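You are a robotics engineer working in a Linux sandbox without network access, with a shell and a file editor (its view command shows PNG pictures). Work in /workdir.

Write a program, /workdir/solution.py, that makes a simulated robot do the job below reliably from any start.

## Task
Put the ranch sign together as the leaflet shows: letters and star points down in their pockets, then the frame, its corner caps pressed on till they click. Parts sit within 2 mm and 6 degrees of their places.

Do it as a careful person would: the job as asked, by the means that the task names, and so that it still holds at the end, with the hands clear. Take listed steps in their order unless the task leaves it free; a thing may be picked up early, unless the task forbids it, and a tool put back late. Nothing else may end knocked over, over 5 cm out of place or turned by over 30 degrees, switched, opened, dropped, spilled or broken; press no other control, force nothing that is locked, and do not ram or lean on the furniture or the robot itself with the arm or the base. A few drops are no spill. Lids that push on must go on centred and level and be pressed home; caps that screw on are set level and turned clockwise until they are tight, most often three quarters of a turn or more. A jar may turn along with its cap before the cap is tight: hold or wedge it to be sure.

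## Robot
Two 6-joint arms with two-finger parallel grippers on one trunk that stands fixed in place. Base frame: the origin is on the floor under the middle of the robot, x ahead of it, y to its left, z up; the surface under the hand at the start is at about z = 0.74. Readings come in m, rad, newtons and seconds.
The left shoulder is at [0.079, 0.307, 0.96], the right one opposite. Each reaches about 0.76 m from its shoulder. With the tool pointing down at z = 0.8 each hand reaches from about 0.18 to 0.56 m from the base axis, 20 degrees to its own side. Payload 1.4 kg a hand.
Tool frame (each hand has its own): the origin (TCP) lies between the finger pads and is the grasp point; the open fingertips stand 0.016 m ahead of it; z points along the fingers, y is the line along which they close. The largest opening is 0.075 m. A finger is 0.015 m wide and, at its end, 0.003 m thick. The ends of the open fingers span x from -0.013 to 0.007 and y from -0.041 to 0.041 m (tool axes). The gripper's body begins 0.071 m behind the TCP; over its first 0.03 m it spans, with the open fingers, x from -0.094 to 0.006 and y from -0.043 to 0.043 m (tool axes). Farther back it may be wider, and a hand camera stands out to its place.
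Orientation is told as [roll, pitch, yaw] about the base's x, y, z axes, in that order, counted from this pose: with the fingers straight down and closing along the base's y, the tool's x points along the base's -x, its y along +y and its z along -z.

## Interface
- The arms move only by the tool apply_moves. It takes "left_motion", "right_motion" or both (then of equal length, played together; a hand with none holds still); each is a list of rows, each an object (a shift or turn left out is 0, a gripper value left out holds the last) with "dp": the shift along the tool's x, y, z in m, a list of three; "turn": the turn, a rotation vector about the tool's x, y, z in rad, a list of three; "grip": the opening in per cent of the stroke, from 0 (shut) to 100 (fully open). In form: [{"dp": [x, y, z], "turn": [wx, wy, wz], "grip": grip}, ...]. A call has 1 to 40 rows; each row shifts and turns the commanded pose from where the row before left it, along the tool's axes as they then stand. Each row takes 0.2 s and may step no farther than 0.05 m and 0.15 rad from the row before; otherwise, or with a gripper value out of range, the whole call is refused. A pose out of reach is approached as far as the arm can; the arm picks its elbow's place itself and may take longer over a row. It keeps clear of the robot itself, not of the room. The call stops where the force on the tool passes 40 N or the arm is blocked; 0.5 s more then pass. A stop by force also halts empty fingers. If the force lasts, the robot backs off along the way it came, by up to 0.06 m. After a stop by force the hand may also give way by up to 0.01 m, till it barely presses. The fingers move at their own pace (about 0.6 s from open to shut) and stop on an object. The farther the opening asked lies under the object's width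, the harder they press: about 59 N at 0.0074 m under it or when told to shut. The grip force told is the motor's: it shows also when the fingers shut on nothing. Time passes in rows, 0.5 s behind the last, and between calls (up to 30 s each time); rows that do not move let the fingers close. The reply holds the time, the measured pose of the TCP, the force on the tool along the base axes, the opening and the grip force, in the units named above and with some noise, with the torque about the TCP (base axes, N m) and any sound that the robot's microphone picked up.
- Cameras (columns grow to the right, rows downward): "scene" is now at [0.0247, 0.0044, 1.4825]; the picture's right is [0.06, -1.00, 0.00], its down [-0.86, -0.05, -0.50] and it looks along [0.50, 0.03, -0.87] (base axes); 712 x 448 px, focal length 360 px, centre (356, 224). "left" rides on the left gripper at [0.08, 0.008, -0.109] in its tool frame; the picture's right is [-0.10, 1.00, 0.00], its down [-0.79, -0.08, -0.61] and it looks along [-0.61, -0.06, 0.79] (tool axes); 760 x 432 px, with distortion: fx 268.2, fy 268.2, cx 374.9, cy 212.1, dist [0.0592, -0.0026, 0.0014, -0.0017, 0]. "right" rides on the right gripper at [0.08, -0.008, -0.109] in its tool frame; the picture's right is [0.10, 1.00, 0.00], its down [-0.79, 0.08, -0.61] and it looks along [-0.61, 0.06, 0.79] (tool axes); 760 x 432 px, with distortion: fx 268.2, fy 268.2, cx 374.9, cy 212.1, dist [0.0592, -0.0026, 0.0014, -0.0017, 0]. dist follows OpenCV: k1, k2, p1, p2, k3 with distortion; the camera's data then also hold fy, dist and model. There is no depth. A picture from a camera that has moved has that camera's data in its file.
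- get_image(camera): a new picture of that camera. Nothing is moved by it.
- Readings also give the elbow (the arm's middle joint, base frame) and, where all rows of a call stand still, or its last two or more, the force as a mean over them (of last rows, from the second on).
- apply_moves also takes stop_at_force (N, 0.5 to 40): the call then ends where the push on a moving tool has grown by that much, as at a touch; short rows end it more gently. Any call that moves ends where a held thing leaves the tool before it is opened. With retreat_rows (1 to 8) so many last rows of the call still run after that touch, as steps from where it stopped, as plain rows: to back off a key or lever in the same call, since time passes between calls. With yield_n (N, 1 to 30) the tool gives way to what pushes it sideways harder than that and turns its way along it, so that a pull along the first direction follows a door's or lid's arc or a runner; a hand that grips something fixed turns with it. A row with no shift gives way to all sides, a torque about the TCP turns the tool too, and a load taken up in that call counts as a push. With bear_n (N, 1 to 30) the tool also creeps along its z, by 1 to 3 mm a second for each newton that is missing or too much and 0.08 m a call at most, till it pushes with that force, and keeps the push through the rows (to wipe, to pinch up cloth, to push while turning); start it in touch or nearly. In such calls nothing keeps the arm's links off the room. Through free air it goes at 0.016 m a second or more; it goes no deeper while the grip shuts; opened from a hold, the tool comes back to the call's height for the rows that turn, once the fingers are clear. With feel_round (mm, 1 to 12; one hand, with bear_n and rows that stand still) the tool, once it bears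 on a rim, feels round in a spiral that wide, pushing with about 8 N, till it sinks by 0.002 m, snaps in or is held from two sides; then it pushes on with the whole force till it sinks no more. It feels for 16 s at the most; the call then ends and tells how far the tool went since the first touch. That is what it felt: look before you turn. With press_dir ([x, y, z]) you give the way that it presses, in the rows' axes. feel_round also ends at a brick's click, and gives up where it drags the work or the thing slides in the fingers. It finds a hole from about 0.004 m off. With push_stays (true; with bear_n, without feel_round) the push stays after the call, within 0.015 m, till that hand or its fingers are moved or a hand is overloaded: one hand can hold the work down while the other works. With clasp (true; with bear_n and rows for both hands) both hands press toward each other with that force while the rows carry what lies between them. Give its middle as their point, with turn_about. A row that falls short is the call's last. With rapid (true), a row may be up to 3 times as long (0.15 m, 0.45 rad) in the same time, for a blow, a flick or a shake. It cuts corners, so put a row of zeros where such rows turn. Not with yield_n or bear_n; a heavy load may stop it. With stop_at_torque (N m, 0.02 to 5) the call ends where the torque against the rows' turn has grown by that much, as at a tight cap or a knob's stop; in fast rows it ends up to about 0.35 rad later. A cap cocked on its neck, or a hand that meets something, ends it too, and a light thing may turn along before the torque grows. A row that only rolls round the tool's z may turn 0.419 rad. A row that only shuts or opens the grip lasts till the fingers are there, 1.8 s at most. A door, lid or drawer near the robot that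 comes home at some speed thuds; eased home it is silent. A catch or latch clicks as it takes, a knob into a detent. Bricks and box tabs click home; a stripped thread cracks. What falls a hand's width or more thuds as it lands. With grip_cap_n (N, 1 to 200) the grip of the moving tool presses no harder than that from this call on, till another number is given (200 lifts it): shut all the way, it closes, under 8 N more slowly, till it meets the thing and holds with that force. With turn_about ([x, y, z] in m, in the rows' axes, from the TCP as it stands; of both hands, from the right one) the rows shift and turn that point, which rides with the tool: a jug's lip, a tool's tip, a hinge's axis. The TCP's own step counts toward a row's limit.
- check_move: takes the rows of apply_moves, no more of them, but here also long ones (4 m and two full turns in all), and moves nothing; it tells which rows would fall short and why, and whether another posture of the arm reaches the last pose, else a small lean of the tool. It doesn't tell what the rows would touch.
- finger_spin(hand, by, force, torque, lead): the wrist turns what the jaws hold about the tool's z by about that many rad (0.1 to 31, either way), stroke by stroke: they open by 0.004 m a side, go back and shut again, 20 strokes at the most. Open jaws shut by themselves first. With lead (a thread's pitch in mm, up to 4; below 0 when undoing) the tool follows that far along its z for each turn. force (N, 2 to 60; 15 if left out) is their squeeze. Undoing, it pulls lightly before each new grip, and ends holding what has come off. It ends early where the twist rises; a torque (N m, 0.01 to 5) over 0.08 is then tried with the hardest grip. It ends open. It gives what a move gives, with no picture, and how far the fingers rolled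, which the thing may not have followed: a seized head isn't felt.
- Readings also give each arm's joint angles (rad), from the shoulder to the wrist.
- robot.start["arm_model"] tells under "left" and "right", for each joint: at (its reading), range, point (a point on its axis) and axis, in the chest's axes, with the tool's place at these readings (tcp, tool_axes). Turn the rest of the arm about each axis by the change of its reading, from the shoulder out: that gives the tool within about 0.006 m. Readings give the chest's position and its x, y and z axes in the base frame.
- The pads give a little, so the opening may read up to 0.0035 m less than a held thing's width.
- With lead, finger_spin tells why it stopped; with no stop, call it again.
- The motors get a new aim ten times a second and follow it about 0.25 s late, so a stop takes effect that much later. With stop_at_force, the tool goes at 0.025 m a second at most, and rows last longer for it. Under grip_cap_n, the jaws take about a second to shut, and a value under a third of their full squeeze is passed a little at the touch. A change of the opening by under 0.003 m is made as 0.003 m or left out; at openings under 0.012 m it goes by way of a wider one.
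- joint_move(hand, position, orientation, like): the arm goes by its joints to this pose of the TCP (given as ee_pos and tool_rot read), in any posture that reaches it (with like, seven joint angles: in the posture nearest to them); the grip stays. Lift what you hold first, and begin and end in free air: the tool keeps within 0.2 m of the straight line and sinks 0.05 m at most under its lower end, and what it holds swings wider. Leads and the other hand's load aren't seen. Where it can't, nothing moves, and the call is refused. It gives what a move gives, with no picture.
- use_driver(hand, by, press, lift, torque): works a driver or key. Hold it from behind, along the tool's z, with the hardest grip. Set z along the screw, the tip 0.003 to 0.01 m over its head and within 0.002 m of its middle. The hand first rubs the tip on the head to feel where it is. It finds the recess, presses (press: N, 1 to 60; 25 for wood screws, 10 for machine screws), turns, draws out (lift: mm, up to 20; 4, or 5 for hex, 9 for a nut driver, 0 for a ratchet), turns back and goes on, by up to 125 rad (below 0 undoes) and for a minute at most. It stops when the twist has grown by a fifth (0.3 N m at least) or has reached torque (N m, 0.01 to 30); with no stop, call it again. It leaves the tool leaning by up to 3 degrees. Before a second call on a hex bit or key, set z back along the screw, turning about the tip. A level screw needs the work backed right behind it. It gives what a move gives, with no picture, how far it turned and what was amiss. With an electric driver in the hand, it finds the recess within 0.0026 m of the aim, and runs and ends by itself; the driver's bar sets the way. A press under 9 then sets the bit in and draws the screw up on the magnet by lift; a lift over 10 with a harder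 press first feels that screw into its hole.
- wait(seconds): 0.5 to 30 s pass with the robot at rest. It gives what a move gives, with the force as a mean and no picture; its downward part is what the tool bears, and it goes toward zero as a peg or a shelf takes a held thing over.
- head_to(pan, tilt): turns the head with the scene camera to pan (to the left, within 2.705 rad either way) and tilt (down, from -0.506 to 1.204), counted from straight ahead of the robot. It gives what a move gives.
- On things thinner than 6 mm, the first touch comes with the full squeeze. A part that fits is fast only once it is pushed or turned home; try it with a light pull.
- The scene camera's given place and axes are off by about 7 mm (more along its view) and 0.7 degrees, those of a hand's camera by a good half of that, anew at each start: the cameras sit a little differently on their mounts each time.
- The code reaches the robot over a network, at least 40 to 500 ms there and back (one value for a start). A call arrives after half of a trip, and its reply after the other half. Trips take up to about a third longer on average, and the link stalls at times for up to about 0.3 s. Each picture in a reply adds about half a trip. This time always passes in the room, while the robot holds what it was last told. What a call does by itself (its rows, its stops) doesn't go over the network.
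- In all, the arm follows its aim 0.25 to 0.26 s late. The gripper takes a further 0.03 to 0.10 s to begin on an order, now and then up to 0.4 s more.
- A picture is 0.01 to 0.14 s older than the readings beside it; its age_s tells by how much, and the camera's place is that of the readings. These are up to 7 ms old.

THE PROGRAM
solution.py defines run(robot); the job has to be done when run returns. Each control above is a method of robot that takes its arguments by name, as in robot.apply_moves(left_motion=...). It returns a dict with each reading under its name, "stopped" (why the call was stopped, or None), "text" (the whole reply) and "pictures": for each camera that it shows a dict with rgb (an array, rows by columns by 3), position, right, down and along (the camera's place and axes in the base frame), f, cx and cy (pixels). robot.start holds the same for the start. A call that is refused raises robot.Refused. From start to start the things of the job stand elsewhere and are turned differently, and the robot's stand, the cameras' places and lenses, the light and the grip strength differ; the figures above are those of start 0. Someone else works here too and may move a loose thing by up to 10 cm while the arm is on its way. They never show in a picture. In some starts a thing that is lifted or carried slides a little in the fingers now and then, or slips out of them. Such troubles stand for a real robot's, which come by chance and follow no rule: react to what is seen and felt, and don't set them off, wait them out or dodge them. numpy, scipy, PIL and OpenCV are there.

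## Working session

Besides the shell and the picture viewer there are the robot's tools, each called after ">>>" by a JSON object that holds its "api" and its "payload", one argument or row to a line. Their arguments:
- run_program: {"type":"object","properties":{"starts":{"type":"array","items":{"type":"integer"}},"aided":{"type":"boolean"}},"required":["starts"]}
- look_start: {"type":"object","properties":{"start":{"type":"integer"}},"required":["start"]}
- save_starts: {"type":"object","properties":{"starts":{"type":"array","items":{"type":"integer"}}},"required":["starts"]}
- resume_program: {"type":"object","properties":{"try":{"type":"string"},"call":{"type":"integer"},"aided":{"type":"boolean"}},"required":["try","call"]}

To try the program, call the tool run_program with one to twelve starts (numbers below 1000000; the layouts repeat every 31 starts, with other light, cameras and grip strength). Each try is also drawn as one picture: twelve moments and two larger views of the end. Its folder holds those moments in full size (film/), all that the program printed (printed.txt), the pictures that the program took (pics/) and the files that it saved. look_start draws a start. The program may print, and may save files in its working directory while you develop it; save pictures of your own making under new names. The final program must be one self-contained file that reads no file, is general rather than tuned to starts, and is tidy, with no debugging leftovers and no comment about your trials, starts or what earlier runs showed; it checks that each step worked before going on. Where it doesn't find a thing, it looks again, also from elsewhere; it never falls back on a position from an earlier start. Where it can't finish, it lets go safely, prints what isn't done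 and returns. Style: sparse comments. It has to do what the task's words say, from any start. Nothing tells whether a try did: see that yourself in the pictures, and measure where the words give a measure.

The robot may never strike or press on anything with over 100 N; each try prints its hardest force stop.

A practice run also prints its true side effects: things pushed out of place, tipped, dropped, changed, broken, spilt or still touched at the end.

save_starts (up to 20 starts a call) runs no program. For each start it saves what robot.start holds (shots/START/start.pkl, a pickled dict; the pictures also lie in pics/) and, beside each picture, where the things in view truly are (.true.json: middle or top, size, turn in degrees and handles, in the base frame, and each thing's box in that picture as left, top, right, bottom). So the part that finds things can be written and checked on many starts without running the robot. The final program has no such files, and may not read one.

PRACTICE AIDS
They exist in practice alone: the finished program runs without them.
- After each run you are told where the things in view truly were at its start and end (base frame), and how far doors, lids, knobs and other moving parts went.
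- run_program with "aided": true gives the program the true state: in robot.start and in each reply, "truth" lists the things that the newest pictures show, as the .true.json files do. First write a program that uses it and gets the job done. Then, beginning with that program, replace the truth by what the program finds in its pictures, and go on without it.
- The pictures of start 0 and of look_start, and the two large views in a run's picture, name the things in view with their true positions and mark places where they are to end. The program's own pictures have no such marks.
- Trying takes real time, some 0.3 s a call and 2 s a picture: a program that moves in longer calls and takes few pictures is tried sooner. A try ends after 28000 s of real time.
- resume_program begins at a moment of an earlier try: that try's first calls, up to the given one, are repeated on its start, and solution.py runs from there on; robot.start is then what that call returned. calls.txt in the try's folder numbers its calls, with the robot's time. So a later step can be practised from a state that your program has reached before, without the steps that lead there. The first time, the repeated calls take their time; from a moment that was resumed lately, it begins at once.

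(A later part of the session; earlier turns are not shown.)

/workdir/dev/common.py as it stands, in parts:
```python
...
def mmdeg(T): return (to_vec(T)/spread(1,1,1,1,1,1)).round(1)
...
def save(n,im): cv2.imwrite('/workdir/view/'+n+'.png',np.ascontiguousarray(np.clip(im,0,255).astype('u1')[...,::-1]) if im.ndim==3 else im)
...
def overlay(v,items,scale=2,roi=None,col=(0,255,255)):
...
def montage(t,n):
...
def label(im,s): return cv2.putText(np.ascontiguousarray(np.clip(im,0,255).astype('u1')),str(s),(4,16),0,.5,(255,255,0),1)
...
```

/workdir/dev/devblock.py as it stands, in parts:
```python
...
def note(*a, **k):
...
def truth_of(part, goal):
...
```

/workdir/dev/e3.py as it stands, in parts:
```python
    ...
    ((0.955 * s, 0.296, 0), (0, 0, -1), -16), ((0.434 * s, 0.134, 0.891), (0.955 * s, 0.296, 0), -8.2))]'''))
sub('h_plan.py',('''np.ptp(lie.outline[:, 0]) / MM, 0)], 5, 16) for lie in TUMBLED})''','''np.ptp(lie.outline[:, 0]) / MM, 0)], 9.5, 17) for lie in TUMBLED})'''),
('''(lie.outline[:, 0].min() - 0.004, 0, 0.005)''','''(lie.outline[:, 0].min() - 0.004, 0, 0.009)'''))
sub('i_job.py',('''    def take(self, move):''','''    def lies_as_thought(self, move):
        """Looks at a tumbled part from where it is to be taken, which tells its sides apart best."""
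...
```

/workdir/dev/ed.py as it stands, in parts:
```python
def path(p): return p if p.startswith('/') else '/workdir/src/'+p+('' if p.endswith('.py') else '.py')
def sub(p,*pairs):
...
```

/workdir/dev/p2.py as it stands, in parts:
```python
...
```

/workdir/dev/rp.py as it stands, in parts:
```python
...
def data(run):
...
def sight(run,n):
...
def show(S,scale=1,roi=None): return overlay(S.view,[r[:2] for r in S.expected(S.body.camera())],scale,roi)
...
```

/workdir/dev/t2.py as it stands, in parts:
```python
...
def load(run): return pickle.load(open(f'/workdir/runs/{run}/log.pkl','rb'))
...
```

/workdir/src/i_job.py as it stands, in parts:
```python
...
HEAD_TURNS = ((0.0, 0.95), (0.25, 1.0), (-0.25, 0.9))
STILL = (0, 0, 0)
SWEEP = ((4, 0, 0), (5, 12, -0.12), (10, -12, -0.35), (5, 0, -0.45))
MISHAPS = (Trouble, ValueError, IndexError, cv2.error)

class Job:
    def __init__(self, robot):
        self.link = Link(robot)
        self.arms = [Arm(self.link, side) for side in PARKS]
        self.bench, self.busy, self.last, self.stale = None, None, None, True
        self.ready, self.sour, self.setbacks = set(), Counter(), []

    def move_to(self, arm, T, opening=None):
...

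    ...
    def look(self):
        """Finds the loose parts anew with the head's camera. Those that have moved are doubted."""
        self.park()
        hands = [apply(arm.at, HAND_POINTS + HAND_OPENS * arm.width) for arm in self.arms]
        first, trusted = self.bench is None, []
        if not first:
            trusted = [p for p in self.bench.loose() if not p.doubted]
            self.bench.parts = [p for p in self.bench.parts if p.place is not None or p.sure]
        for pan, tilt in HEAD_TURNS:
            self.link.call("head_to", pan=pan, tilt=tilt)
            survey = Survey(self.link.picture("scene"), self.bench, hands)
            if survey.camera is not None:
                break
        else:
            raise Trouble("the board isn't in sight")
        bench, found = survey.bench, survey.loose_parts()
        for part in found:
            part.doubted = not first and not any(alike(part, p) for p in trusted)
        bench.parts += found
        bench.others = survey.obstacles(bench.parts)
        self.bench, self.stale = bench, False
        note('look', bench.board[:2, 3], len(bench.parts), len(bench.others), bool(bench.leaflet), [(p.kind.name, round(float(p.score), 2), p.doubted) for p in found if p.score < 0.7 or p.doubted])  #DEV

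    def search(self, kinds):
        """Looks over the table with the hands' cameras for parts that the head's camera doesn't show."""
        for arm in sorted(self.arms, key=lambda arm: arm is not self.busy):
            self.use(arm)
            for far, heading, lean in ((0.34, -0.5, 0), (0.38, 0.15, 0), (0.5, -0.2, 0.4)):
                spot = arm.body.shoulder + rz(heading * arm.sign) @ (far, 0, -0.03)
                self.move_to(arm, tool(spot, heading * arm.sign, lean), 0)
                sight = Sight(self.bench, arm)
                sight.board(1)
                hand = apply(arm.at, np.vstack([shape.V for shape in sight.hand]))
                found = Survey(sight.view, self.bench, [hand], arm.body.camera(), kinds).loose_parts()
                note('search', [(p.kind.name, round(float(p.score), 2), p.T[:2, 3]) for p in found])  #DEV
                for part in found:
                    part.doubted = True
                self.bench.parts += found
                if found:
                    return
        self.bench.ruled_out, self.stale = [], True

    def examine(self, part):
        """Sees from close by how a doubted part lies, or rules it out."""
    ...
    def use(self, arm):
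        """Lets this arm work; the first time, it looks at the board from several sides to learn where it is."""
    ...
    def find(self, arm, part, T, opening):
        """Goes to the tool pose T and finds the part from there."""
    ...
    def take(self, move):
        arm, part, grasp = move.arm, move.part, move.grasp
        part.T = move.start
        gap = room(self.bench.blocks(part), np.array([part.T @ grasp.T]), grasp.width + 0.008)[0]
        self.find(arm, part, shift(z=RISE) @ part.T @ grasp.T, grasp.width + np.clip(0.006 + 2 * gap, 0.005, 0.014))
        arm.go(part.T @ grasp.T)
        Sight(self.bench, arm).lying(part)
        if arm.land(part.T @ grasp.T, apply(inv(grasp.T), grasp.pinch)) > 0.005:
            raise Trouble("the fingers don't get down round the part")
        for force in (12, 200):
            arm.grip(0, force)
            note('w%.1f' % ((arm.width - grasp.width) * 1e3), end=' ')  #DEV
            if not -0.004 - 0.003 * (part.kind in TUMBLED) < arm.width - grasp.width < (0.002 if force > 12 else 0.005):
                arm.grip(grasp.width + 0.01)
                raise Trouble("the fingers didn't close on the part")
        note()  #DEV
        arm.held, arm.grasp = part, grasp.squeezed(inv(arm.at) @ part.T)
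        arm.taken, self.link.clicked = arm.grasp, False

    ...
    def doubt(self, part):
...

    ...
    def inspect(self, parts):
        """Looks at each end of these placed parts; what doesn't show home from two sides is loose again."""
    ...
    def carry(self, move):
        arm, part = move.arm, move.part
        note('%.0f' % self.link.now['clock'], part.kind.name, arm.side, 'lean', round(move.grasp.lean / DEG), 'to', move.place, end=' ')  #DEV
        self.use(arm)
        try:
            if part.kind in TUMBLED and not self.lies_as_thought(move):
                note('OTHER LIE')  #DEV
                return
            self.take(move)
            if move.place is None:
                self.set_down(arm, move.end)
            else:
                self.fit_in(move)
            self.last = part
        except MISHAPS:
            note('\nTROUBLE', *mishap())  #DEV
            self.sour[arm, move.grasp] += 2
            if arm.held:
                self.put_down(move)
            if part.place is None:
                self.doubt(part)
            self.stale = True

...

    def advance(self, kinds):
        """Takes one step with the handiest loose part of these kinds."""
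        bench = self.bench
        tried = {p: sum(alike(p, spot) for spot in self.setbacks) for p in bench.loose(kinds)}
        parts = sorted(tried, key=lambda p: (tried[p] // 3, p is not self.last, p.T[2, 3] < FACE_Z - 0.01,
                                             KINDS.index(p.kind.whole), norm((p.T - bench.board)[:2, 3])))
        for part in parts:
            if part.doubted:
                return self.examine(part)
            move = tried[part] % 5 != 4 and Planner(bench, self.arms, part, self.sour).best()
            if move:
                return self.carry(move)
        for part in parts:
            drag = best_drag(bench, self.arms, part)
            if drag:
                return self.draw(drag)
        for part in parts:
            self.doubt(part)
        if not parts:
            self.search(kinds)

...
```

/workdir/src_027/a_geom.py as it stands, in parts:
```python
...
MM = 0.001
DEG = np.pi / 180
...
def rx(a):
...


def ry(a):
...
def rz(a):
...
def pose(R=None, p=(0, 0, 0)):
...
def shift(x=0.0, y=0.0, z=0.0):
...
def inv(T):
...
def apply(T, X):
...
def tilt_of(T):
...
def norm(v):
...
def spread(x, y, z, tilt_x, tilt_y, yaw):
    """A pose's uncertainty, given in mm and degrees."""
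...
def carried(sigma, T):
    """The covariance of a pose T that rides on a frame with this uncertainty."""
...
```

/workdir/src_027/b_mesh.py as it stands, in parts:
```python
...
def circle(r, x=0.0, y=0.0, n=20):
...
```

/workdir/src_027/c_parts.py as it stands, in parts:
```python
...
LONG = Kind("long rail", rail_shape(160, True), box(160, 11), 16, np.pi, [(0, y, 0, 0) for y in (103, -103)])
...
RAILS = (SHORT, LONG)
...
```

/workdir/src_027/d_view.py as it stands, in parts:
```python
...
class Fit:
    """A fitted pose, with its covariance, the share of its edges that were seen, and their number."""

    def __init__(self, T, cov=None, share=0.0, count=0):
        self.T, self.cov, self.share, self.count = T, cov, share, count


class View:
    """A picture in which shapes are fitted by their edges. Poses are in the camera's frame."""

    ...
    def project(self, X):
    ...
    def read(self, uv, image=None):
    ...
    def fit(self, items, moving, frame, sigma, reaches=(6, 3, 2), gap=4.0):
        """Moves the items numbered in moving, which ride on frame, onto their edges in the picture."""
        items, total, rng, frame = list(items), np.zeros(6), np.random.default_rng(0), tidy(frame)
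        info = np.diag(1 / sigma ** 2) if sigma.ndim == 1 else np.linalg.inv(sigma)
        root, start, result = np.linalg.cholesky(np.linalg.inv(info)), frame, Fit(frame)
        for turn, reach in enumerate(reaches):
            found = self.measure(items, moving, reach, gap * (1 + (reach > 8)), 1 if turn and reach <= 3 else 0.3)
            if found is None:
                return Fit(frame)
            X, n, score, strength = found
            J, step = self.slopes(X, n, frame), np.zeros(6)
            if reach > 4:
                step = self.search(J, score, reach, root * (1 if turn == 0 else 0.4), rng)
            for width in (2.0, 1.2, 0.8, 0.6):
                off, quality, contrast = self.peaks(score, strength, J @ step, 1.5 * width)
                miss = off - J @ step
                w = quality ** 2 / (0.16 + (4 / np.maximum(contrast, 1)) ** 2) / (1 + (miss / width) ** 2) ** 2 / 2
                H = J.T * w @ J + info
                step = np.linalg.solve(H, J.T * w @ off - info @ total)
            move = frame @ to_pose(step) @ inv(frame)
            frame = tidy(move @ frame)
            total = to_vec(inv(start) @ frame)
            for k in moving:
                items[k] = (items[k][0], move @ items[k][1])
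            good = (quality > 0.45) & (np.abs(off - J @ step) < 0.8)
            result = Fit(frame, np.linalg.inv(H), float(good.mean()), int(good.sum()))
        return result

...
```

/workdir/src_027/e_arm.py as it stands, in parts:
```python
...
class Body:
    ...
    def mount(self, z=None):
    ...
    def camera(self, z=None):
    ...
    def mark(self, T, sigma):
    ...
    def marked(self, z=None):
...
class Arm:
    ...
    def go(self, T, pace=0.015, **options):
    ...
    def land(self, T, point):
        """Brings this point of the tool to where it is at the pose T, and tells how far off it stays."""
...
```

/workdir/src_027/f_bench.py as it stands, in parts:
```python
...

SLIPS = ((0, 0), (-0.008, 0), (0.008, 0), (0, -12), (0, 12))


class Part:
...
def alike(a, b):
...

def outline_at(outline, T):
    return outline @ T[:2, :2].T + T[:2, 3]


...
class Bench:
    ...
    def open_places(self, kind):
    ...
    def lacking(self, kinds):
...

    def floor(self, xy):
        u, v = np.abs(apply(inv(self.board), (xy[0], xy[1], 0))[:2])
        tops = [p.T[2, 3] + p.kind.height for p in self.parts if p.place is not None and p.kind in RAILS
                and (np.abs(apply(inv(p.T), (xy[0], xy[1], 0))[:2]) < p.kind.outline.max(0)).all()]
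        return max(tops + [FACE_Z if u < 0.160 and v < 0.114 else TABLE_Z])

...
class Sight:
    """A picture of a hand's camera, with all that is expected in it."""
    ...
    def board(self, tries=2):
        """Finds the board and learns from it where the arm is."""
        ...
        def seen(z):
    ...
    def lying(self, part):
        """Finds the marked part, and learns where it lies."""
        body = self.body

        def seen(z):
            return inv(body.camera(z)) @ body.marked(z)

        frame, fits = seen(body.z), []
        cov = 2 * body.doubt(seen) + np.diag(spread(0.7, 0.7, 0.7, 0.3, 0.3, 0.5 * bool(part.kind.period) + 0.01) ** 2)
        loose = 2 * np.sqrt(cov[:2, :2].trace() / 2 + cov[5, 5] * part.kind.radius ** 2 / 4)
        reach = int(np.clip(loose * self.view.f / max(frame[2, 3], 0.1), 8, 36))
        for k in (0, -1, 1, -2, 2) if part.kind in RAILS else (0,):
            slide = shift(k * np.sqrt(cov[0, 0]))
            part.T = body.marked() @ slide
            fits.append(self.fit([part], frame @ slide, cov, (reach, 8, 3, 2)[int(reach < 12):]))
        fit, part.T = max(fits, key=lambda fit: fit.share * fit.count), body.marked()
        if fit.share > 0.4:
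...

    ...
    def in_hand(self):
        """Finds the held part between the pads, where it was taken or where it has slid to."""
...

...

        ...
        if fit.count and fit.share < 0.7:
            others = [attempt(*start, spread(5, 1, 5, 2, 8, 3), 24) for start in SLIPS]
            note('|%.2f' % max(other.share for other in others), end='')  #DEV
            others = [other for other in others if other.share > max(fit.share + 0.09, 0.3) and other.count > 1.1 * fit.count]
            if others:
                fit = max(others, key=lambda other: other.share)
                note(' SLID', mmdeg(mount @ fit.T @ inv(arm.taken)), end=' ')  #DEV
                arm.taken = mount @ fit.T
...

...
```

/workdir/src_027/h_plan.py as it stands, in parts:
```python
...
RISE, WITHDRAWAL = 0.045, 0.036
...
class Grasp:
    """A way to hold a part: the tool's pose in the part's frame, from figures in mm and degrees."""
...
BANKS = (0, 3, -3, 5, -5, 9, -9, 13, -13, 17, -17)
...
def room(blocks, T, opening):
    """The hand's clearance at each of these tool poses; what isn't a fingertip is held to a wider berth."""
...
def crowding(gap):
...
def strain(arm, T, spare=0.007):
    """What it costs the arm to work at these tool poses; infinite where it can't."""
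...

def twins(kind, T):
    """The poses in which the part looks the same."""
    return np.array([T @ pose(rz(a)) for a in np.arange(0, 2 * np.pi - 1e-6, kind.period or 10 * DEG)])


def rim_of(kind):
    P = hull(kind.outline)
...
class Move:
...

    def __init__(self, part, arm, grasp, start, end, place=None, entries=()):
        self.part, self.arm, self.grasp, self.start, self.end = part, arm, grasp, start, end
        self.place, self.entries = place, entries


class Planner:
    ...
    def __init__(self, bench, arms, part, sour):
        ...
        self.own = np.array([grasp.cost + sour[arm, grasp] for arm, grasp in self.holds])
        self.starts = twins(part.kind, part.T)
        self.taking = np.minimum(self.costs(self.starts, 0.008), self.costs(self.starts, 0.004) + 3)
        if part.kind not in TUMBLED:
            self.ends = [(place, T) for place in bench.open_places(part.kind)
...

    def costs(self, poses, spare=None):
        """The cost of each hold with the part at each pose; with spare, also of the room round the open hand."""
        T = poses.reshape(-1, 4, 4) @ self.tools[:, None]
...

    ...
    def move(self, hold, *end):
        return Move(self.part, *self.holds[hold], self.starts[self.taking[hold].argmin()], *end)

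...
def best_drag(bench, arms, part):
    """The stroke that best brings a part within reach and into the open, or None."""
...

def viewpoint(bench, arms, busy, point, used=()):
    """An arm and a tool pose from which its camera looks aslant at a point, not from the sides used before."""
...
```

```bash
cd /workdir/dev; cat > /tmp/e1.py <<'EOF'
from ed import *
sub('d_view.py',
('''    """A fitted pose, with its covariance, the share of its edges that were seen, and their number."""

    def __init__(self, T, cov=None, share=0.0, count=0):
        self.T, self.cov, self.share, self.count = T, cov, share, count
''','''    """A fitted pose, with its covariance, the share of its edges that were seen, and their number.

    Its merit is that share with each edge point weighed by how much it alone pins the pose down.
    """

    def __init__(self, T, cov=None, share=0.0, count=0, merit=0.0):
        self.T, self.cov, self.share, self.count, self.merit = T, cov, share, count, merit
'''),
('''            result = Fit(frame, np.linalg.inv(H), float(good.mean()), int(good.sum()))
''','''            sway = (J @ np.linalg.inv(J.T @ J + info) * J).sum(1)
            result = Fit(frame, np.linalg.inv(H), float(good.mean()), int(good.sum()), sway @ good / sway.sum())
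            result.dbg = (J, good, quality, info)  #DEV
'''))
EOF
PYTHONPATH=. python /tmp/e1.py; cat common.py | head -20
cat > q16.py <<'EOF'
# candidates of in-hand fits under simulated slips
from rp import *
import multiprocessing as mp
def work(job):
    run,n=job; S=sight(run,n); S.board(); arm=S.arm; mount=S.body.mount(); rng=np.random.default_rng(n); out=[]
    def attempt(base,slide, turn, sigma, *reaches):
        arm.grasp = pose(ry(turn * DEG), slide * np.cross((0, 1, 0), base[:3, 2])) @ base
        f=S.fit([arm.held], inv(mount) @ arm.grasp, carried(sigma, arm.grasp), (*reaches, 8, 3, 2)); return f
    t0=arm.taken; f0=attempt(t0,0,0,spread(1.5, 0.5, 1.5, 0.7, 2, 1)); G=mount@f0.T
    for k in range(3):
        sl,tu=((0,0),(rng.choice((-1,1))*rng.uniform(4,14)*MM,0),(rng.uniform(-6,6)*MM,rng.choice((-1,1))*rng.uniform(4,15)))[k]
        base=pose(ry(tu*DEG),sl*np.cross((0,1,0),t0[:3,2]))@t0
        C=[attempt(base,0,0,spread(1.5, 0.5, 1.5, 0.7, 2, 1))]+[attempt(base,*st,spread(5, 1, 5, 2, 8, 3),24) for st in SLIPS]
        C+=[attempt(base,s*MM,0,spread(4,.5,1.5,.7,2,1),16) for s in (-12,-5,5,12)]
        out.append(dict(run=run,n=n,kind=arm.held.kind.name,k=k,slip=(sl,tu),C=[dict(share=f.share,count=f.count,merit=f.merit,dbg=getattr(f,'dbg',None),err=mmdeg(mount@f.T@inv(G)),off=mmdeg(mount@f.T@inv(base))) for f in C]))
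    return out
if __name__=='__main__':
    jobs=[]
    for d in sorted(glob.glob('/workdir/runs/02[167]_*')):
        run=os.path.basename(d); txt=open(d+'/out.txt').read(); seen=Counter()
        for s in data(run)['sights']:
            if s['by']=='hover' and s['held'] is not None and s['parts'][s['held']][0]<9:
                line=txt.split('#%d '%s['n'])[1].split('#')[0]; kd=s['parts'][s['held']][0]
                if 'SLID' in line or 'FAIL' in line or (run,s['n']) in (('026_start36',0),('027_start53',327)): continue
                kd=max(kd,4); seen[kd]+=1
                if seen[kd]<=(2 if kd in (6,7) else 1): jobs.append((run,s['n']))
    print(len(jobs))
    with mp.Pool(2) as P: R=sum(P.map(work,jobs,4),[])
    pickle.dump(R,open('slips.pkl','wb'))
EOF
sed -i 's/^import multiprocessing as mp/import multiprocessing as mp\nfrom collections import Counter/' q16.py; time OMP_NUM_THREADS=1 OPENBLAS_NUM_THREADS=1 python q16.py
```

```text
import os
os.environ['OMP_NUM_THREADS']=os.environ['OPENBLAS_NUM_THREADS']='1'
import glob,pickle,time,json,sys
def note(*a,**k): pass
def keep_sight(s): pass
def keep_rest(*a): pass
def mmdeg(T): return (to_vec(T)/spread(1,1,1,1,1,1)).round(1)
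for _f in sorted(glob.glob('/workdir/src/*.py')): exec(compile(open(_f).read(),_f,'exec'))
np.set_printoptions(suppress=True,precision=4,linewidth=200)
def save(n,im): cv2.imwrite('/workdir/view/'+n+'.png',np.ascontiguousarray(np.clip(im,0,255).astype('u1')[...,::-1]) if im.ndim==3 else im)
def pics(run):
    L=pickle.load(open(f'/workdir/runs/{run}/log.pkl','rb')); out={}
    for i,l in enumerate(L):
        if l['name']=='get_image':
            c=l['args']['camera']; p=dict(l['reply']['pictures'][c]); p.update(cam=c,tag=l.get('tag'),state=l['state'],cmd=l.get('cmd')); out[i]=p
    return out
def overlay(v,items,scale=2,roi=None,col=(0,255,255)):
    ids,_,_=v.paint(items)
    x0,y0,x1,y1=roi or (0,0,v.w,v.h)
    U,V=np.meshgrid((np.arange(int((x1-x0)*scale))+.5)/scale-.5+x0,(np.arange(int((y1-y0)*scale))+.5)/scale-.5+y0)
124
real	3m26.308s
user	6m25.919s
sys	0m2.210s
```

```bash
cd /workdir/dev; cat > q17.py <<'EOF'
import pickle,numpy as np
from collections import defaultdict
R=pickle.load(open('slips.pkl','rb'))
def good(c,kind):
    e=c['err']; rail='rail' in kind
    return np.hypot(e[0],e[2])<(3.2 if rail else 2.5) and abs(e[4])<(4 if rail else 6)
def old(C):
    f=C[0]
    if f['count'] and f['share']<.7:
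        o=[c for c in C[1:6] if c['share']>max(f['share']+.09,.3) and c['count']>1.1*f['count']]
        if o: return max(o,key=lambda c:c['share'])
    return f
def mk(key,idx,margin,pen=0.0,gate=1):
    def sel(C):
        f=C[0]
        if f['share']>=gate: return f
        v=lambda c:key(c)-pen*(abs(c['off'][4])/10+np.hypot(c['off'][0],c['off'][2])/20)
        b=max([C[i] for i in idx],key=v)
        return b if v(b)>v(f)+margin else f
    return sel
mer=lambda c:c['merit']; mix=lambda c:(c['merit']+c['share'])/2; sh=lambda c:c['share']
mc=lambda c:c['merit']*c['count']/(c['count']+40); mixc=lambda c:mix(c)*c['count']/(c['count']+40)
A=range(1,6); B=range(1,10); D=[1,4,5,6,7,8,9]
S={'old':old,'oracle':None}
for nm,key in (('share',sh),('merit',mer),('mix',mix),('mc',mc),('mixc',mixc)):
    for inm,idx in (('A',A),('B',B),('D',D)):
        for m,p in ((.04,0),(.08,0),(.03,.05),(.02,.1)): S['%s %s %.2f %.2f'%(nm,inm,m,p)]=mk(key,idx,m,p)
grp=lambda k:'rail' if 'rail' in k else k if k in('cap','star point') else 'letter'
rows=[]
for nm,sel in S.items():
    t=defaultdict(int)
    for r in R: t[grp(r['kind']),r['k']]+= not (good(sel(r['C']),r['kind']) if sel else any(good(c,r['kind']) for c in r['C']))
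    rows.append((sum(v*(3 if k[1]==0 else 1) for k,v in t.items()),nm,[[t[g,k] for k in range(3)] for g in ('letter','star point','rail','cap')]))
from collections import Counter
print(Counter(grp(r['kind']) for r in R if r['k']==0))
for r in rows[:2]+sorted(rows[2:])[:16]: print(r)
EOF
python q17.py
```

```text
Counter({'rail': 72, 'letter': 18, 'star point': 18, 'cap': 16})
(59, 'old', [[1, 1, 1], [0, 2, 2], [3, 15, 11], [1, 5, 7]])
(8, 'oracle', [[0, 1, 1], [0, 0, 0], [0, 1, 2], [0, 0, 3]])
(53, 'mc B 0.08 0.00', [[1, 1, 1], [0, 2, 1], [4, 7, 9], [2, 4, 7]])
(53, 'merit B 0.08 0.00', [[1, 1, 1], [0, 3, 1], [4, 7, 9], [2, 3, 7]])
(53, 'mix B 0.03 0.05', [[1, 1, 1], [1, 2, 2], [3, 6, 10], [2, 2, 8]])
(53, 'mixc B 0.08 0.00', [[1, 1, 1], [0, 2, 2], [3, 8, 9], [2, 4, 8]])
(53, 'mixc D 0.08 0.00', [[1, 1, 1], [0, 3, 1], [3, 8, 10], [2, 3, 8]])
(55, 'mc D 0.08 0.00', [[1, 1, 1], [0, 3, 1], [4, 7, 10], [2, 3, 8]])
(55, 'mix B 0.08 0.00', [[1, 1, 1], [0, 2, 2], [4, 8, 9], [2, 4, 7]])
(55, 'mix D 0.03 0.05', [[1, 1, 1], [1, 3, 2], [3, 6, 10], [2, 2, 9]])
(55, 'mix D 0.08 0.00', [[1, 1, 1], [0, 3, 1], [4, 8, 9], [2, 3, 8]])
(56, 'mc B 0.03 0.05', [[1, 1, 1], [1, 2, 2], [4, 6, 9], [2, 3, 8]])
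(56, 'merit B 0.03 0.05', [[1, 1, 1], [1, 2, 2], [4, 5, 10], [2, 3, 8]])
(57, 'mc D 0.03 0.05', [[1, 1, 1], [1, 3, 1], [4, 6, 10], [2, 2, 9]])
(57, 'merit D 0.03 0.05', [[1, 1, 1], [1, 3, 1], [4, 5, 11], [2, 2, 9]])
(57, 'mix A 0.03 0.05', [[1, 1, 1], [0, 2, 2], [3, 12, 11], [2, 4, 6]])
(57, 'mixc B 0.03 0.05', [[1, 1, 1], [1, 2, 2], [4, 7, 9], [2, 3, 8]])
(57, 'share B 0.08 0.00', [[1, 1, 1], [0, 2, 2], [4, 8, 10], [2, 5, 7]])
```

```bash
cd /workdir/dev; cat > /tmp/e1.py <<'EOF'
from ed import *
sub('d_view.py',('result.dbg = (J, good, quality, info)','result.dbg = (self.project(X), good, quality, sway)'))
EOF
PYTHONPATH=. python /tmp/e1.py
cat > q18.py <<'EOF'
from rp import *
t=[]; roi=(250,30,480,320); sc=1.7
for run,n in eval(sys.argv[1]):
    S=sight(run,n); S.board(); arm=S.arm; mount=S.body.mount(); S.in_hand()
    f=S.fit([arm.held], inv(mount) @ arm.grasp, carried(spread(1.5, 0.5, 1.5, 0.7, 2, 1), arm.grasp), (8, 3, 2))
    im=np.ascontiguousarray(overlay(S.view,[],sc,roi)); 
    for (u,v),g in zip(f.dbg[0],f.dbg[1]): cv2.circle(im,(int((u+.5-roi[0])*sc),int((v+.5-roi[1])*sc)),1,(0,255,0) if g else (255,0,0),-1)
    t.append(label(im,'%s %d %.2f %.2f'%(run[-7:],n,f.share,f.merit)))
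save('a',montage(t,4))
EOF
python - <<'EOF'
import pickle
R=pickle.load(open('slips.pkl','rb'))
r=sorted(((x['C'][0]['share'],x['C'][0]['merit'],x['run'],x['n']) for x in R if x['k']==0 and 'rail' in x['kind']))
print([(round(a,2),round(b,2)) for a,b,_,_ in r][::4]); print([(c,d) for _,_,c,d in r[:24:4]+r[40:70:20]])
open('/tmp/l.txt','w').write(str([(c,d) for _,_,c,d in r[:24:4]+r[40:70:20]]))
EOF
python q18.py "$(cat /tmp/l.txt)"
```

```text
[(0.26, np.float64(0.3)), (0.48, np.float64(0.51)), (0.52, np.float64(0.52)), (0.57, np.float64(0.66)), (0.61, np.float64(0.66)), (0.63, np.float64(0.62)), (0.65, np.float64(0.68)), (0.66, np.float64(0.7)), (0.68, np.float64(0.72)), (0.68, np.float64(0.73)), (0.69, np.float64(0.73)), (0.7, np.float64(0.73)), (0.72, np.float64(0.77)), (0.73, np.float64(0.72)), (0.74, np.float64(0.79)), (0.75, np.float64(0.78)), (0.76, np.float64(0.82)), (0.81, np.float64(0.84))]
[('026_start36', 338), ('026_start45', 317), ('026_start32', 323), ('027_start46', 207), ('021_start90', 181), ('027_start54', 215), ('026_start36', 270), ('027_start47', 302)]
```

View /workdir/view/a.png

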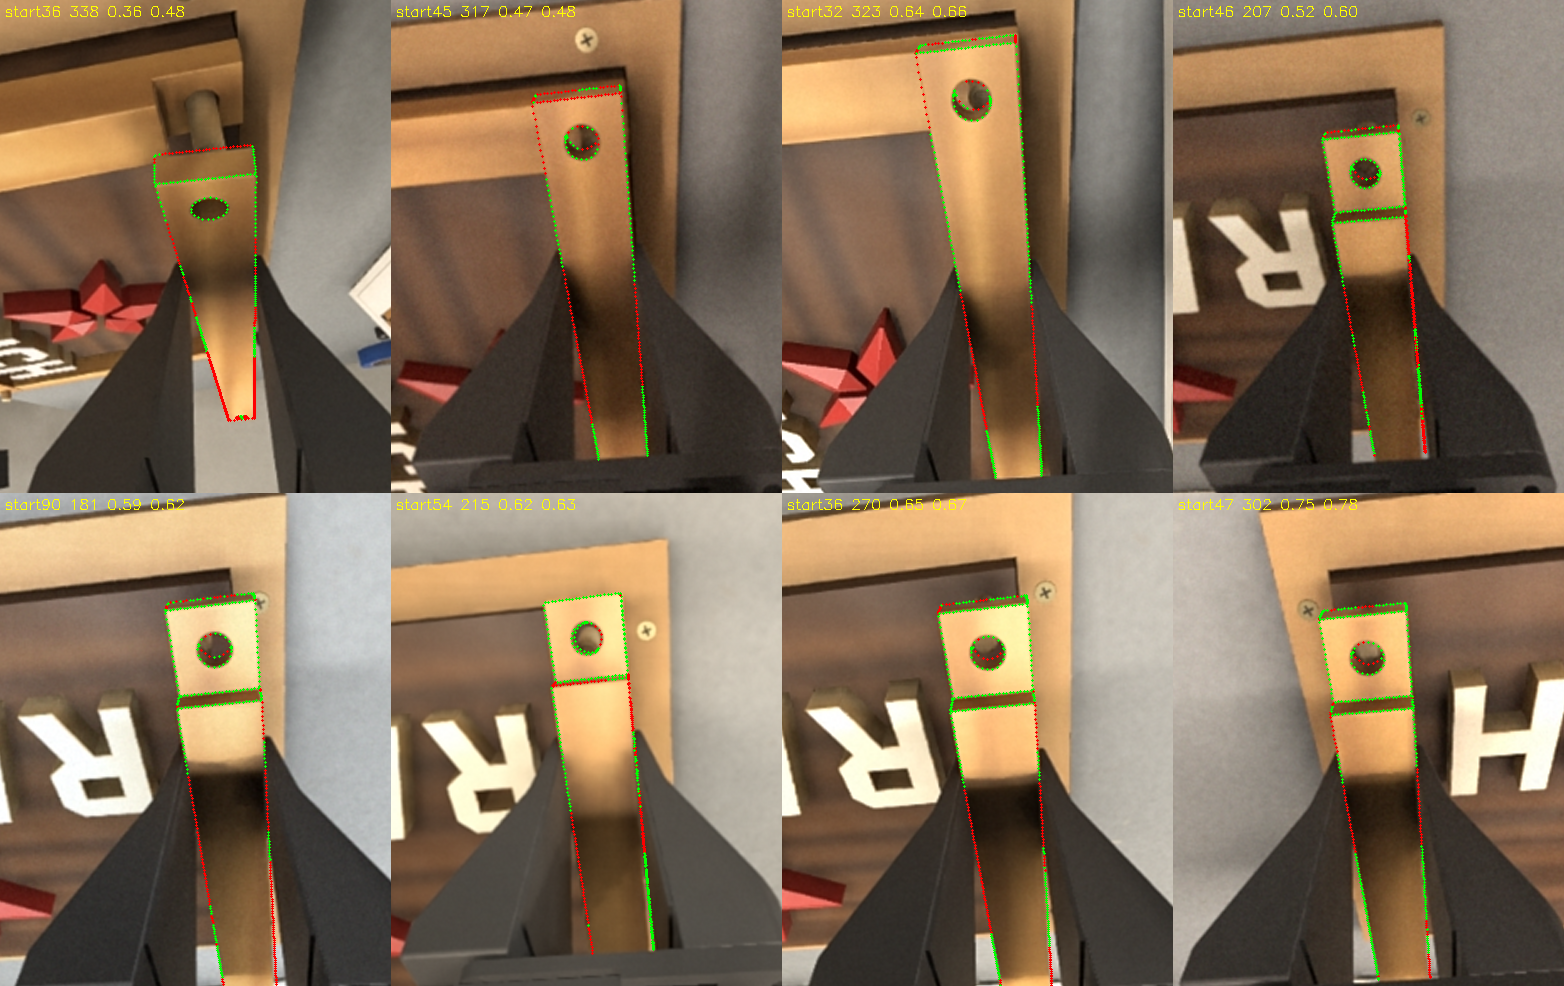

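```bash
cd /workdir/dev; cat > q19.py <<'EOF'
# candidates of lying-rail fits with the mark slid along
from rp import *
import multiprocessing as mp
def work(job):
    run,n=job; S=sight(run,n); 
    s=[s for s in data(run)['sights'] if s['n']==n][0]; body=S.body; rng=np.random.default_rng(n); out=[]
    rails=[p for p in S.bench.parts if p.kind in RAILS and p.place is None]
    if not rails: return []
    eye=S.arm.at; part=min(S.bench.parts,key=lambda p:(p.place is not None)+min(norm((apply(p.T,(x*p.kind.radius*(p.kind in RAILS),0,0))-eye[:3,3])[:2]) for x in (-.7,-.5,.5,.7)))
    if part.kind not in RAILS: return []
    S.board(1); T0=part.T
    for k in range(3):
        start=T0@shift(rng.uniform(-8,8)*MM*(k>0)); body.mark(start,spread(5,5,0,0,0,5*.025/part.kind.radius+.01))
        seen=lambda z: inv(body.camera(z))@body.marked(z)
        frame=seen(body.z); cov = 2 * body.doubt(seen) + np.diag(spread(0.7, 0.7, 0.7, 0.3, 0.3, 0.51) ** 2)
        loose = 2 * np.sqrt(cov[:2, :2].trace() / 2 + cov[5, 5] * part.kind.radius ** 2 / 4)
        reach = int(np.clip(loose * S.view.f / max(frame[2, 3], 0.1), 8, 36)); C=[]
        for j in (0,-1,1,-2,2):
            slide = shift(j * np.sqrt(cov[0, 0])); part.T = body.marked() @ slide
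            f=S.fit([part], frame @ slide, cov, (reach, 8, 3, 2)[int(reach < 12):])
            C.append((round(float(mmdeg(inv(T0)@body.camera()@f.T)[0]),1),round(f.share,2),f.count,round(float(f.merit),2)))
        out.append((run,n,part.kind.name,round(T0[2,3],3),C))
    return out
if __name__=='__main__':
    jobs=[]
    for d in sorted(glob.glob('/workdir/runs/02[678]_*')):
        run=os.path.basename(d)
        jobs+=[(run,s['n']) for s in data(run)['sights'] if s['by']=='find']
    with mp.Pool(2) as P: R=sum(P.map(work,jobs,4),[])
    pickle.dump(R,open('ly.pkl','wb')); print(len(R))
    for r in R:
        C=r[4]; a=max(C,key=lambda c:c[1]*c[2]); b=max(C,key=lambda c:(c[1]+c[3])*c[2]/(c[2]+40)); m=max(C,key=lambda c:c[3])
        if max(abs(a[0]-b[0]),abs(m[0]-b[0]))>2.5: print(r[:4],a,b,m)
EOF
time python q19.py
```

```text
198
('027_start52', 320, 'long rail', np.float64(0.758)) (-19.5, 0.82, 287, 0.7) (1.7, 0.98, 217, 0.84) (1.7, 0.98, 217, 0.84)
('027_start54', 302, 'long rail', np.float64(0.758)) (-17.0, 0.76, 258, 0.64) (4.2, 0.93, 203, 0.85) (4.2, 0.93, 203, 0.85)
('027_start54', 302, 'long rail', np.float64(0.758)) (-17.0, 0.77, 261, 0.65) (4.1, 0.94, 205, 0.86) (4.1, 0.94, 205, 0.86)
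('028_start53', 156, 'short rail', np.float64(0.758)) (-14.9, 0.75, 419, 0.58) (-0.0, 0.89, 320, 0.82) (-0.0, 0.89, 320, 0.82)
real	0m48.228s
user	1m31.523s
sys	0m1.337s
```

```bash
cd /workdir/dev; cat > /tmp/e1.py <<'EOF'
from ed import *
sub('d_view.py',
('''    Its merit is that share with each edge point weighed by how much it alone pins the pose down.
''','''    Its merit, for choosing among fits, also weighs each edge point by how much it alone pins the pose down.
'''),
('''            result = Fit(frame, np.linalg.inv(H), float(good.mean()), int(good.sum()), sway @ good / sway.sum())
            result.dbg = (self.project(X), good, quality, sway)  #DEV
''','''            merit = (good.mean() + sway @ good / sway.sum()) / 2 * good.sum() / (good.sum() + 40)
            result = Fit(frame, np.linalg.inv(H), float(good.mean()), int(good.sum()), merit)
'''))
sub('f_bench.py',
('''SLIPS = ((0, 0), (-0.008, 0), (0.008, 0), (0, -12), (0, 12))

''',''),
('max(fits, key=lambda fit: fit.share * fit.count)','max(fits, key=lambda fit: fit.merit)'),
('''            others = [attempt(*start, spread(5, 1, 5, 2, 8, 3), 24) for start in SLIPS]
            note('|%.2f' % max(other.share for other in others), end='')  #DEV
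            others = [other for other in others if other.share > max(fit.share + 0.09, 0.3) and other.count > 1.1 * fit.count]
            if others:
                fit = max(others, key=lambda other: other.share)
''','''            others = [attempt(0, turn, spread(5, 1, 5, 2, 8, 3), 24) for turn in (-12, 0, 12)]
            others += [attempt(slide * MM, 0, spread(4, 0.5, 1.5, 0.7, 2, 1), 16) for slide in (-12, -5, 5, 12)]
            other = max(others, key=lambda other: other.merit)
            note('|%.2f' % other.share, end='')  #DEV
            if other.merit > fit.merit + 0.08 and other.share > 0.3:
                fit = other
'''),
('''    def floor(self, xy):
''','''    def pinned(self, part):
        """For a rail that hangs on a pin, close to an open place: that place and the rail's pose in it."""
        holes = np.outer((-1, 1), (part.kind.outline[:, 0].max() - 0.011, 0, 0))
        for place in self.open_places(part.kind) if part.kind in RAILS else ():
            for T in twins(part.kind, self.goal(part.kind, place)):
                off = np.linalg.norm((apply(part.T, holes) - apply(T, holes))[:, :2], axis=1)
                if off.min() < 0.007 and off.max() < 0.016:
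                    return place, T

    def floor(self, xy):
'''),
('''def outline_at(''','''def twins(kind, T):
    """The poses in which the part looks the same."""
    return np.array([T @ pose(rz(a)) for a in np.arange(0, 2 * np.pi - 1e-6, kind.period or 10 * DEG)])


def outline_at('''))
sub('h_plan.py',
('''def twins(kind, T):
    """The poses in which the part looks the same."""
    return np.array([T @ pose(rz(a)) for a in np.arange(0, 2 * np.pi - 1e-6, kind.period or 10 * DEG)])


''',''),
('''    def __init__(self, part, arm, grasp, start, end, place=None, entries=()):
        self.part, self.arm, self.grasp, self.start, self.end = part, arm, grasp, start, end
        self.place, self.entries = place, entries
''','''    def __init__(self, part, arm, grasp, start, skew, end, place=None, entries=()):
        self.part, self.arm, self.grasp, self.start, self.skew = part, arm, grasp, start, skew
        self.end, self.place, self.entries = end, place, entries
'''),
('''        self.starts = twins(part.kind, part.T)
        self.taking = np.minimum(self.costs(self.starts, 0.008), self.costs(self.starts, 0.004) + 3)
''','''        self.starts = list(product(twins(part.kind, part.T), self.skews()))
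        poses = np.array([T @ skew for T, skew in self.starts])
        self.taking = np.minimum(self.costs(poses, 0.008), self.costs(poses, 0.004) + 3)
        self.taking += [8 * (tilt_of(skew) > 0) + 20 * tilt_of(skew) for _, skew in self.starts]
'''),
('''    def costs(self, poses, spare=None):
''','''    def skews(self):
        """A far rail may be taken with the hand rolled about it; on a pin it follows the pads only a little."""
        angles = (0,) if self.kind not in RAILS else (0, 4, -4) if self.bench.pinned(self.part) else BANKS
        return [shift(z=0.011) @ pose(rx(angle * DEG)) @ shift(z=-0.011) for angle in angles]

    def costs(self, poses, spare=None):
'''),
('self.starts[self.taking[hold].argmin()], *end)','*self.starts[self.taking[hold].argmin()], *end)'),
('''def viewpoint(''','''def best_press(bench, arms, part):
    """An arm and a way to set its shut fingertips on a rail's higher end, or None."""
    x, blocks, ways = np.sign(part.T[2, 0]) * (part.kind.radius / MM - 40), bench.blocks(part), []
    for arm, heading, lean in product(arms, range(0, 360, 30), (0, 10, 20, 30, 40)):
        press = Grasp(x, 0, heading, 0, 0, 16, 17, lean)
        T = part.T @ press.T
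        ways.append((press.cost + strain(arm, T) + crowding(room(blocks, T[None], 0)[0]), arm, press))
    cost, *way = min(ways, key=lambda way: way[0])
    return way if np.isfinite(cost) else None


def viewpoint('''))
sub('i_job.py',
('''        arm, part, grasp = move.arm, move.part, move.grasp
        part.T = move.start
        gap = room(self.bench.blocks(part), np.array([part.T @ grasp.T]), grasp.width + 0.008)[0]
        self.find(arm, part, shift(z=RISE) @ part.T @ grasp.T, grasp.width + np.clip(0.006 + 2 * gap, 0.005, 0.014))
        arm.go(part.T @ grasp.T)
        Sight(self.bench, arm).lying(part)
        if arm.land(part.T @ grasp.T, apply(inv(grasp.T), grasp.pinch)) > 0.005:
''','''        arm, part, grasp, hold = move.arm, move.part, move.grasp, move.skew @ move.grasp.T
        part.T = move.start
        gap = room(self.bench.blocks(part), np.array([part.T @ hold]), grasp.width + 0.008)[0]
        spare = np.clip(0.006 + 2 * gap, 0.005, 0.014) + 0.012 * tilt_of(move.skew)
        self.find(arm, part, shift(z=RISE) @ part.T @ hold, grasp.width + spare)
        arm.go(part.T @ hold)
        Sight(self.bench, arm).lying(part)
        if arm.land(part.T @ hold, apply(inv(grasp.T), grasp.pinch)) > 0.005:
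'''),
("'lean', round(move.grasp.lean / DEG), 'to'","'lean', round(move.grasp.lean / DEG), *['SKEW', round(tilt_of(move.skew) / DEG)] * bool(tilt_of(move.skew) > .01), 'to'"),
('''    def advance(self, kinds):
''','''    def tamp(self, part, arm, press):
        """Rubs a rail that has stuck on its pins down into its place."""
        place, goal = self.bench.pinned(part)
        note('%.0f' % self.link.now['clock'], 'TAMP', arm.side, round(press.lean / DEG), mmdeg(inv(goal) @ part.T), end=' ')  #DEV
        self.use(arm)
        self.move_to(arm, shift(z=0.02) @ part.T @ press.T, 0)
        Sight(self.bench, arm).board(1)
        start, tip, down = part.T @ press.T, apply(inv(press.T), press.pinch), np.array([0, 0, -3.0])
        end = (goal @ shift(*press.pinch) @ inv(part.T @ shift(*press.pinch))) @ start
        steps = [(4, shift(z=0.004) @ start, STILL, tip), (3, start, down, tip)]
        for spot in RUBS:
            way = goal[:3, :2] @ spot
            steps.append((4, shift(*way * MM) @ end, down + 0.5 * way, tip))
        arm.work(steps)
        note(truth_of(part, goal))  #DEV
        arm.go(shift(z=RISE) @ arm.at, 0.012)
        part.T, part.place = goal, place
        self.inspect([part])

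    def advance(self, kinds):
'''),
('''STILL = (0, 0, 0)
''','''STILL = (0, 0, 0)
RUBS = ((0, 0), (4, 0), (-4, 0), (0, 0), (0, 4), (0, -4), (0, 0), (4, 0), (-4, 0), (0, 0))
'''),
('''            move = tried[part] % 5 != 4 and''','''            press = part.kind is LONG and bench.pinned(part) and tried[part] % 3 and best_press(bench, self.arms, part)
            if press:
                return self.tamp(part, *press)
            move = tried[part] % 5 != 4 and'''),
("drag = best_drag(bench, self.arms, part)","drag = not bench.pinned(part) and best_drag(bench, self.arms, part)"),
('''        first, trusted = self.bench is None, []
        if not first:
            trusted = [p for p in self.bench.loose() if not p.doubted]
            self.bench.parts = [p for p in self.bench.parts if p.place is not None or p.sure]
''','''        first, before = self.bench is None, []
        if not first:
            before = self.bench.loose()
            self.bench.parts = [p for p in self.bench.parts if p.place is not None or p.sure]
'''),
('''            part.doubted = not first and not any(alike(part, p) for p in trusted)
        bench.parts += found
''','''            part.doubted = not first and not any(alike(part, p) for p in before if not p.doubted)
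        bench.parts += found
        self.lost += [p for p in before if not any(alike(p, other) for other in bench.parts)]
'''),
('''        """Looks over the table with the hands' cameras for parts that the head's camera doesn't show."""
''','''        """Looks with the hands' cameras for parts that the head's doesn't show: where they were, then all over."""
        for part in self.lost[::-1]:
            if part.kind.whole in kinds:
                self.lost.remove(part)
                self.bench.parts.append(part)
                return self.examine(part)
'''),
('self.ready, self.sour, self.setbacks = set(), Counter(), []','self.ready, self.sour, self.setbacks, self.lost = set(), Counter(), [], []'))
EOF
PYTHONPATH=. python /tmp/e1.py; python p2.py; python build.py dev "stages=[2,3]"
```

```text
0.435 0 ['left lean 0 bank 3 slack 20 cost 1.4', 'left lean 0 bank 5 slack 21 cost 1.8', 'left lean 10 bank 3 slack 23 cost 2.3']
0.435 0.05 ['left lean 0 bank 0 slack 29 cost 0.2', 'left lean 0 bank 0 slack 21 cost 0.5', 'left lean 0 bank 3 slack 26 cost 1.0']
0.485 0 ['relay', 'relay', 'left lean 20 bank 13 slack 25 cost 6.1']
0.485 0.1 ['left lean 0 bank 5 slack 18 cost 2.3', 'left lean 20 bank 5 slack 23 cost 3.2', 'left lean 0 bank 9 slack 18 cost 4.3']
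0.485 0.15 ['left lean 0 bank 5 slack 28 cost 1.4', 'left lean 0 bank 5 slack 20 cost 1.9', 'left lean 0 bank 9 slack 28 cost 3.4']
0.485 0.2 ['left lean 0 bank 3 slack 25 cost 1.3', 'left lean 0 bank 5 slack 26 cost 1.7', 'left lean 0 bank 5 slack 18 cost 3.2']
0.535 0.1 ['left lean 0 bank 17 slack 19 cost 6.0', 'left lean 10 bank 17 slack 22 cost 6.9', 'left lean 20 bank 17 slack 17 cost 7.9']
2281 lines
```

```bash
cd /workdir/dev; cat > /tmp/e1.py <<'EOF'
from ed import *
sub('i_job.py',
('''        end = (goal @ shift(*press.pinch) @ inv(part.T @ shift(*press.pinch))) @ start
''',''),
('shift(*way * MM) @ end, down','shift(*way * MM) @ goal @ press.T, down'),
('            if part.kind.whole in kinds:\n                self.lost','            if part.kind.whole in self.bench.lacking(kinds):\n                self.lost'))
EOF
PYTHONPATH=. python /tmp/e1.py; python build.py dev "stages=[2,3]"
```

```text
2280 lines
```

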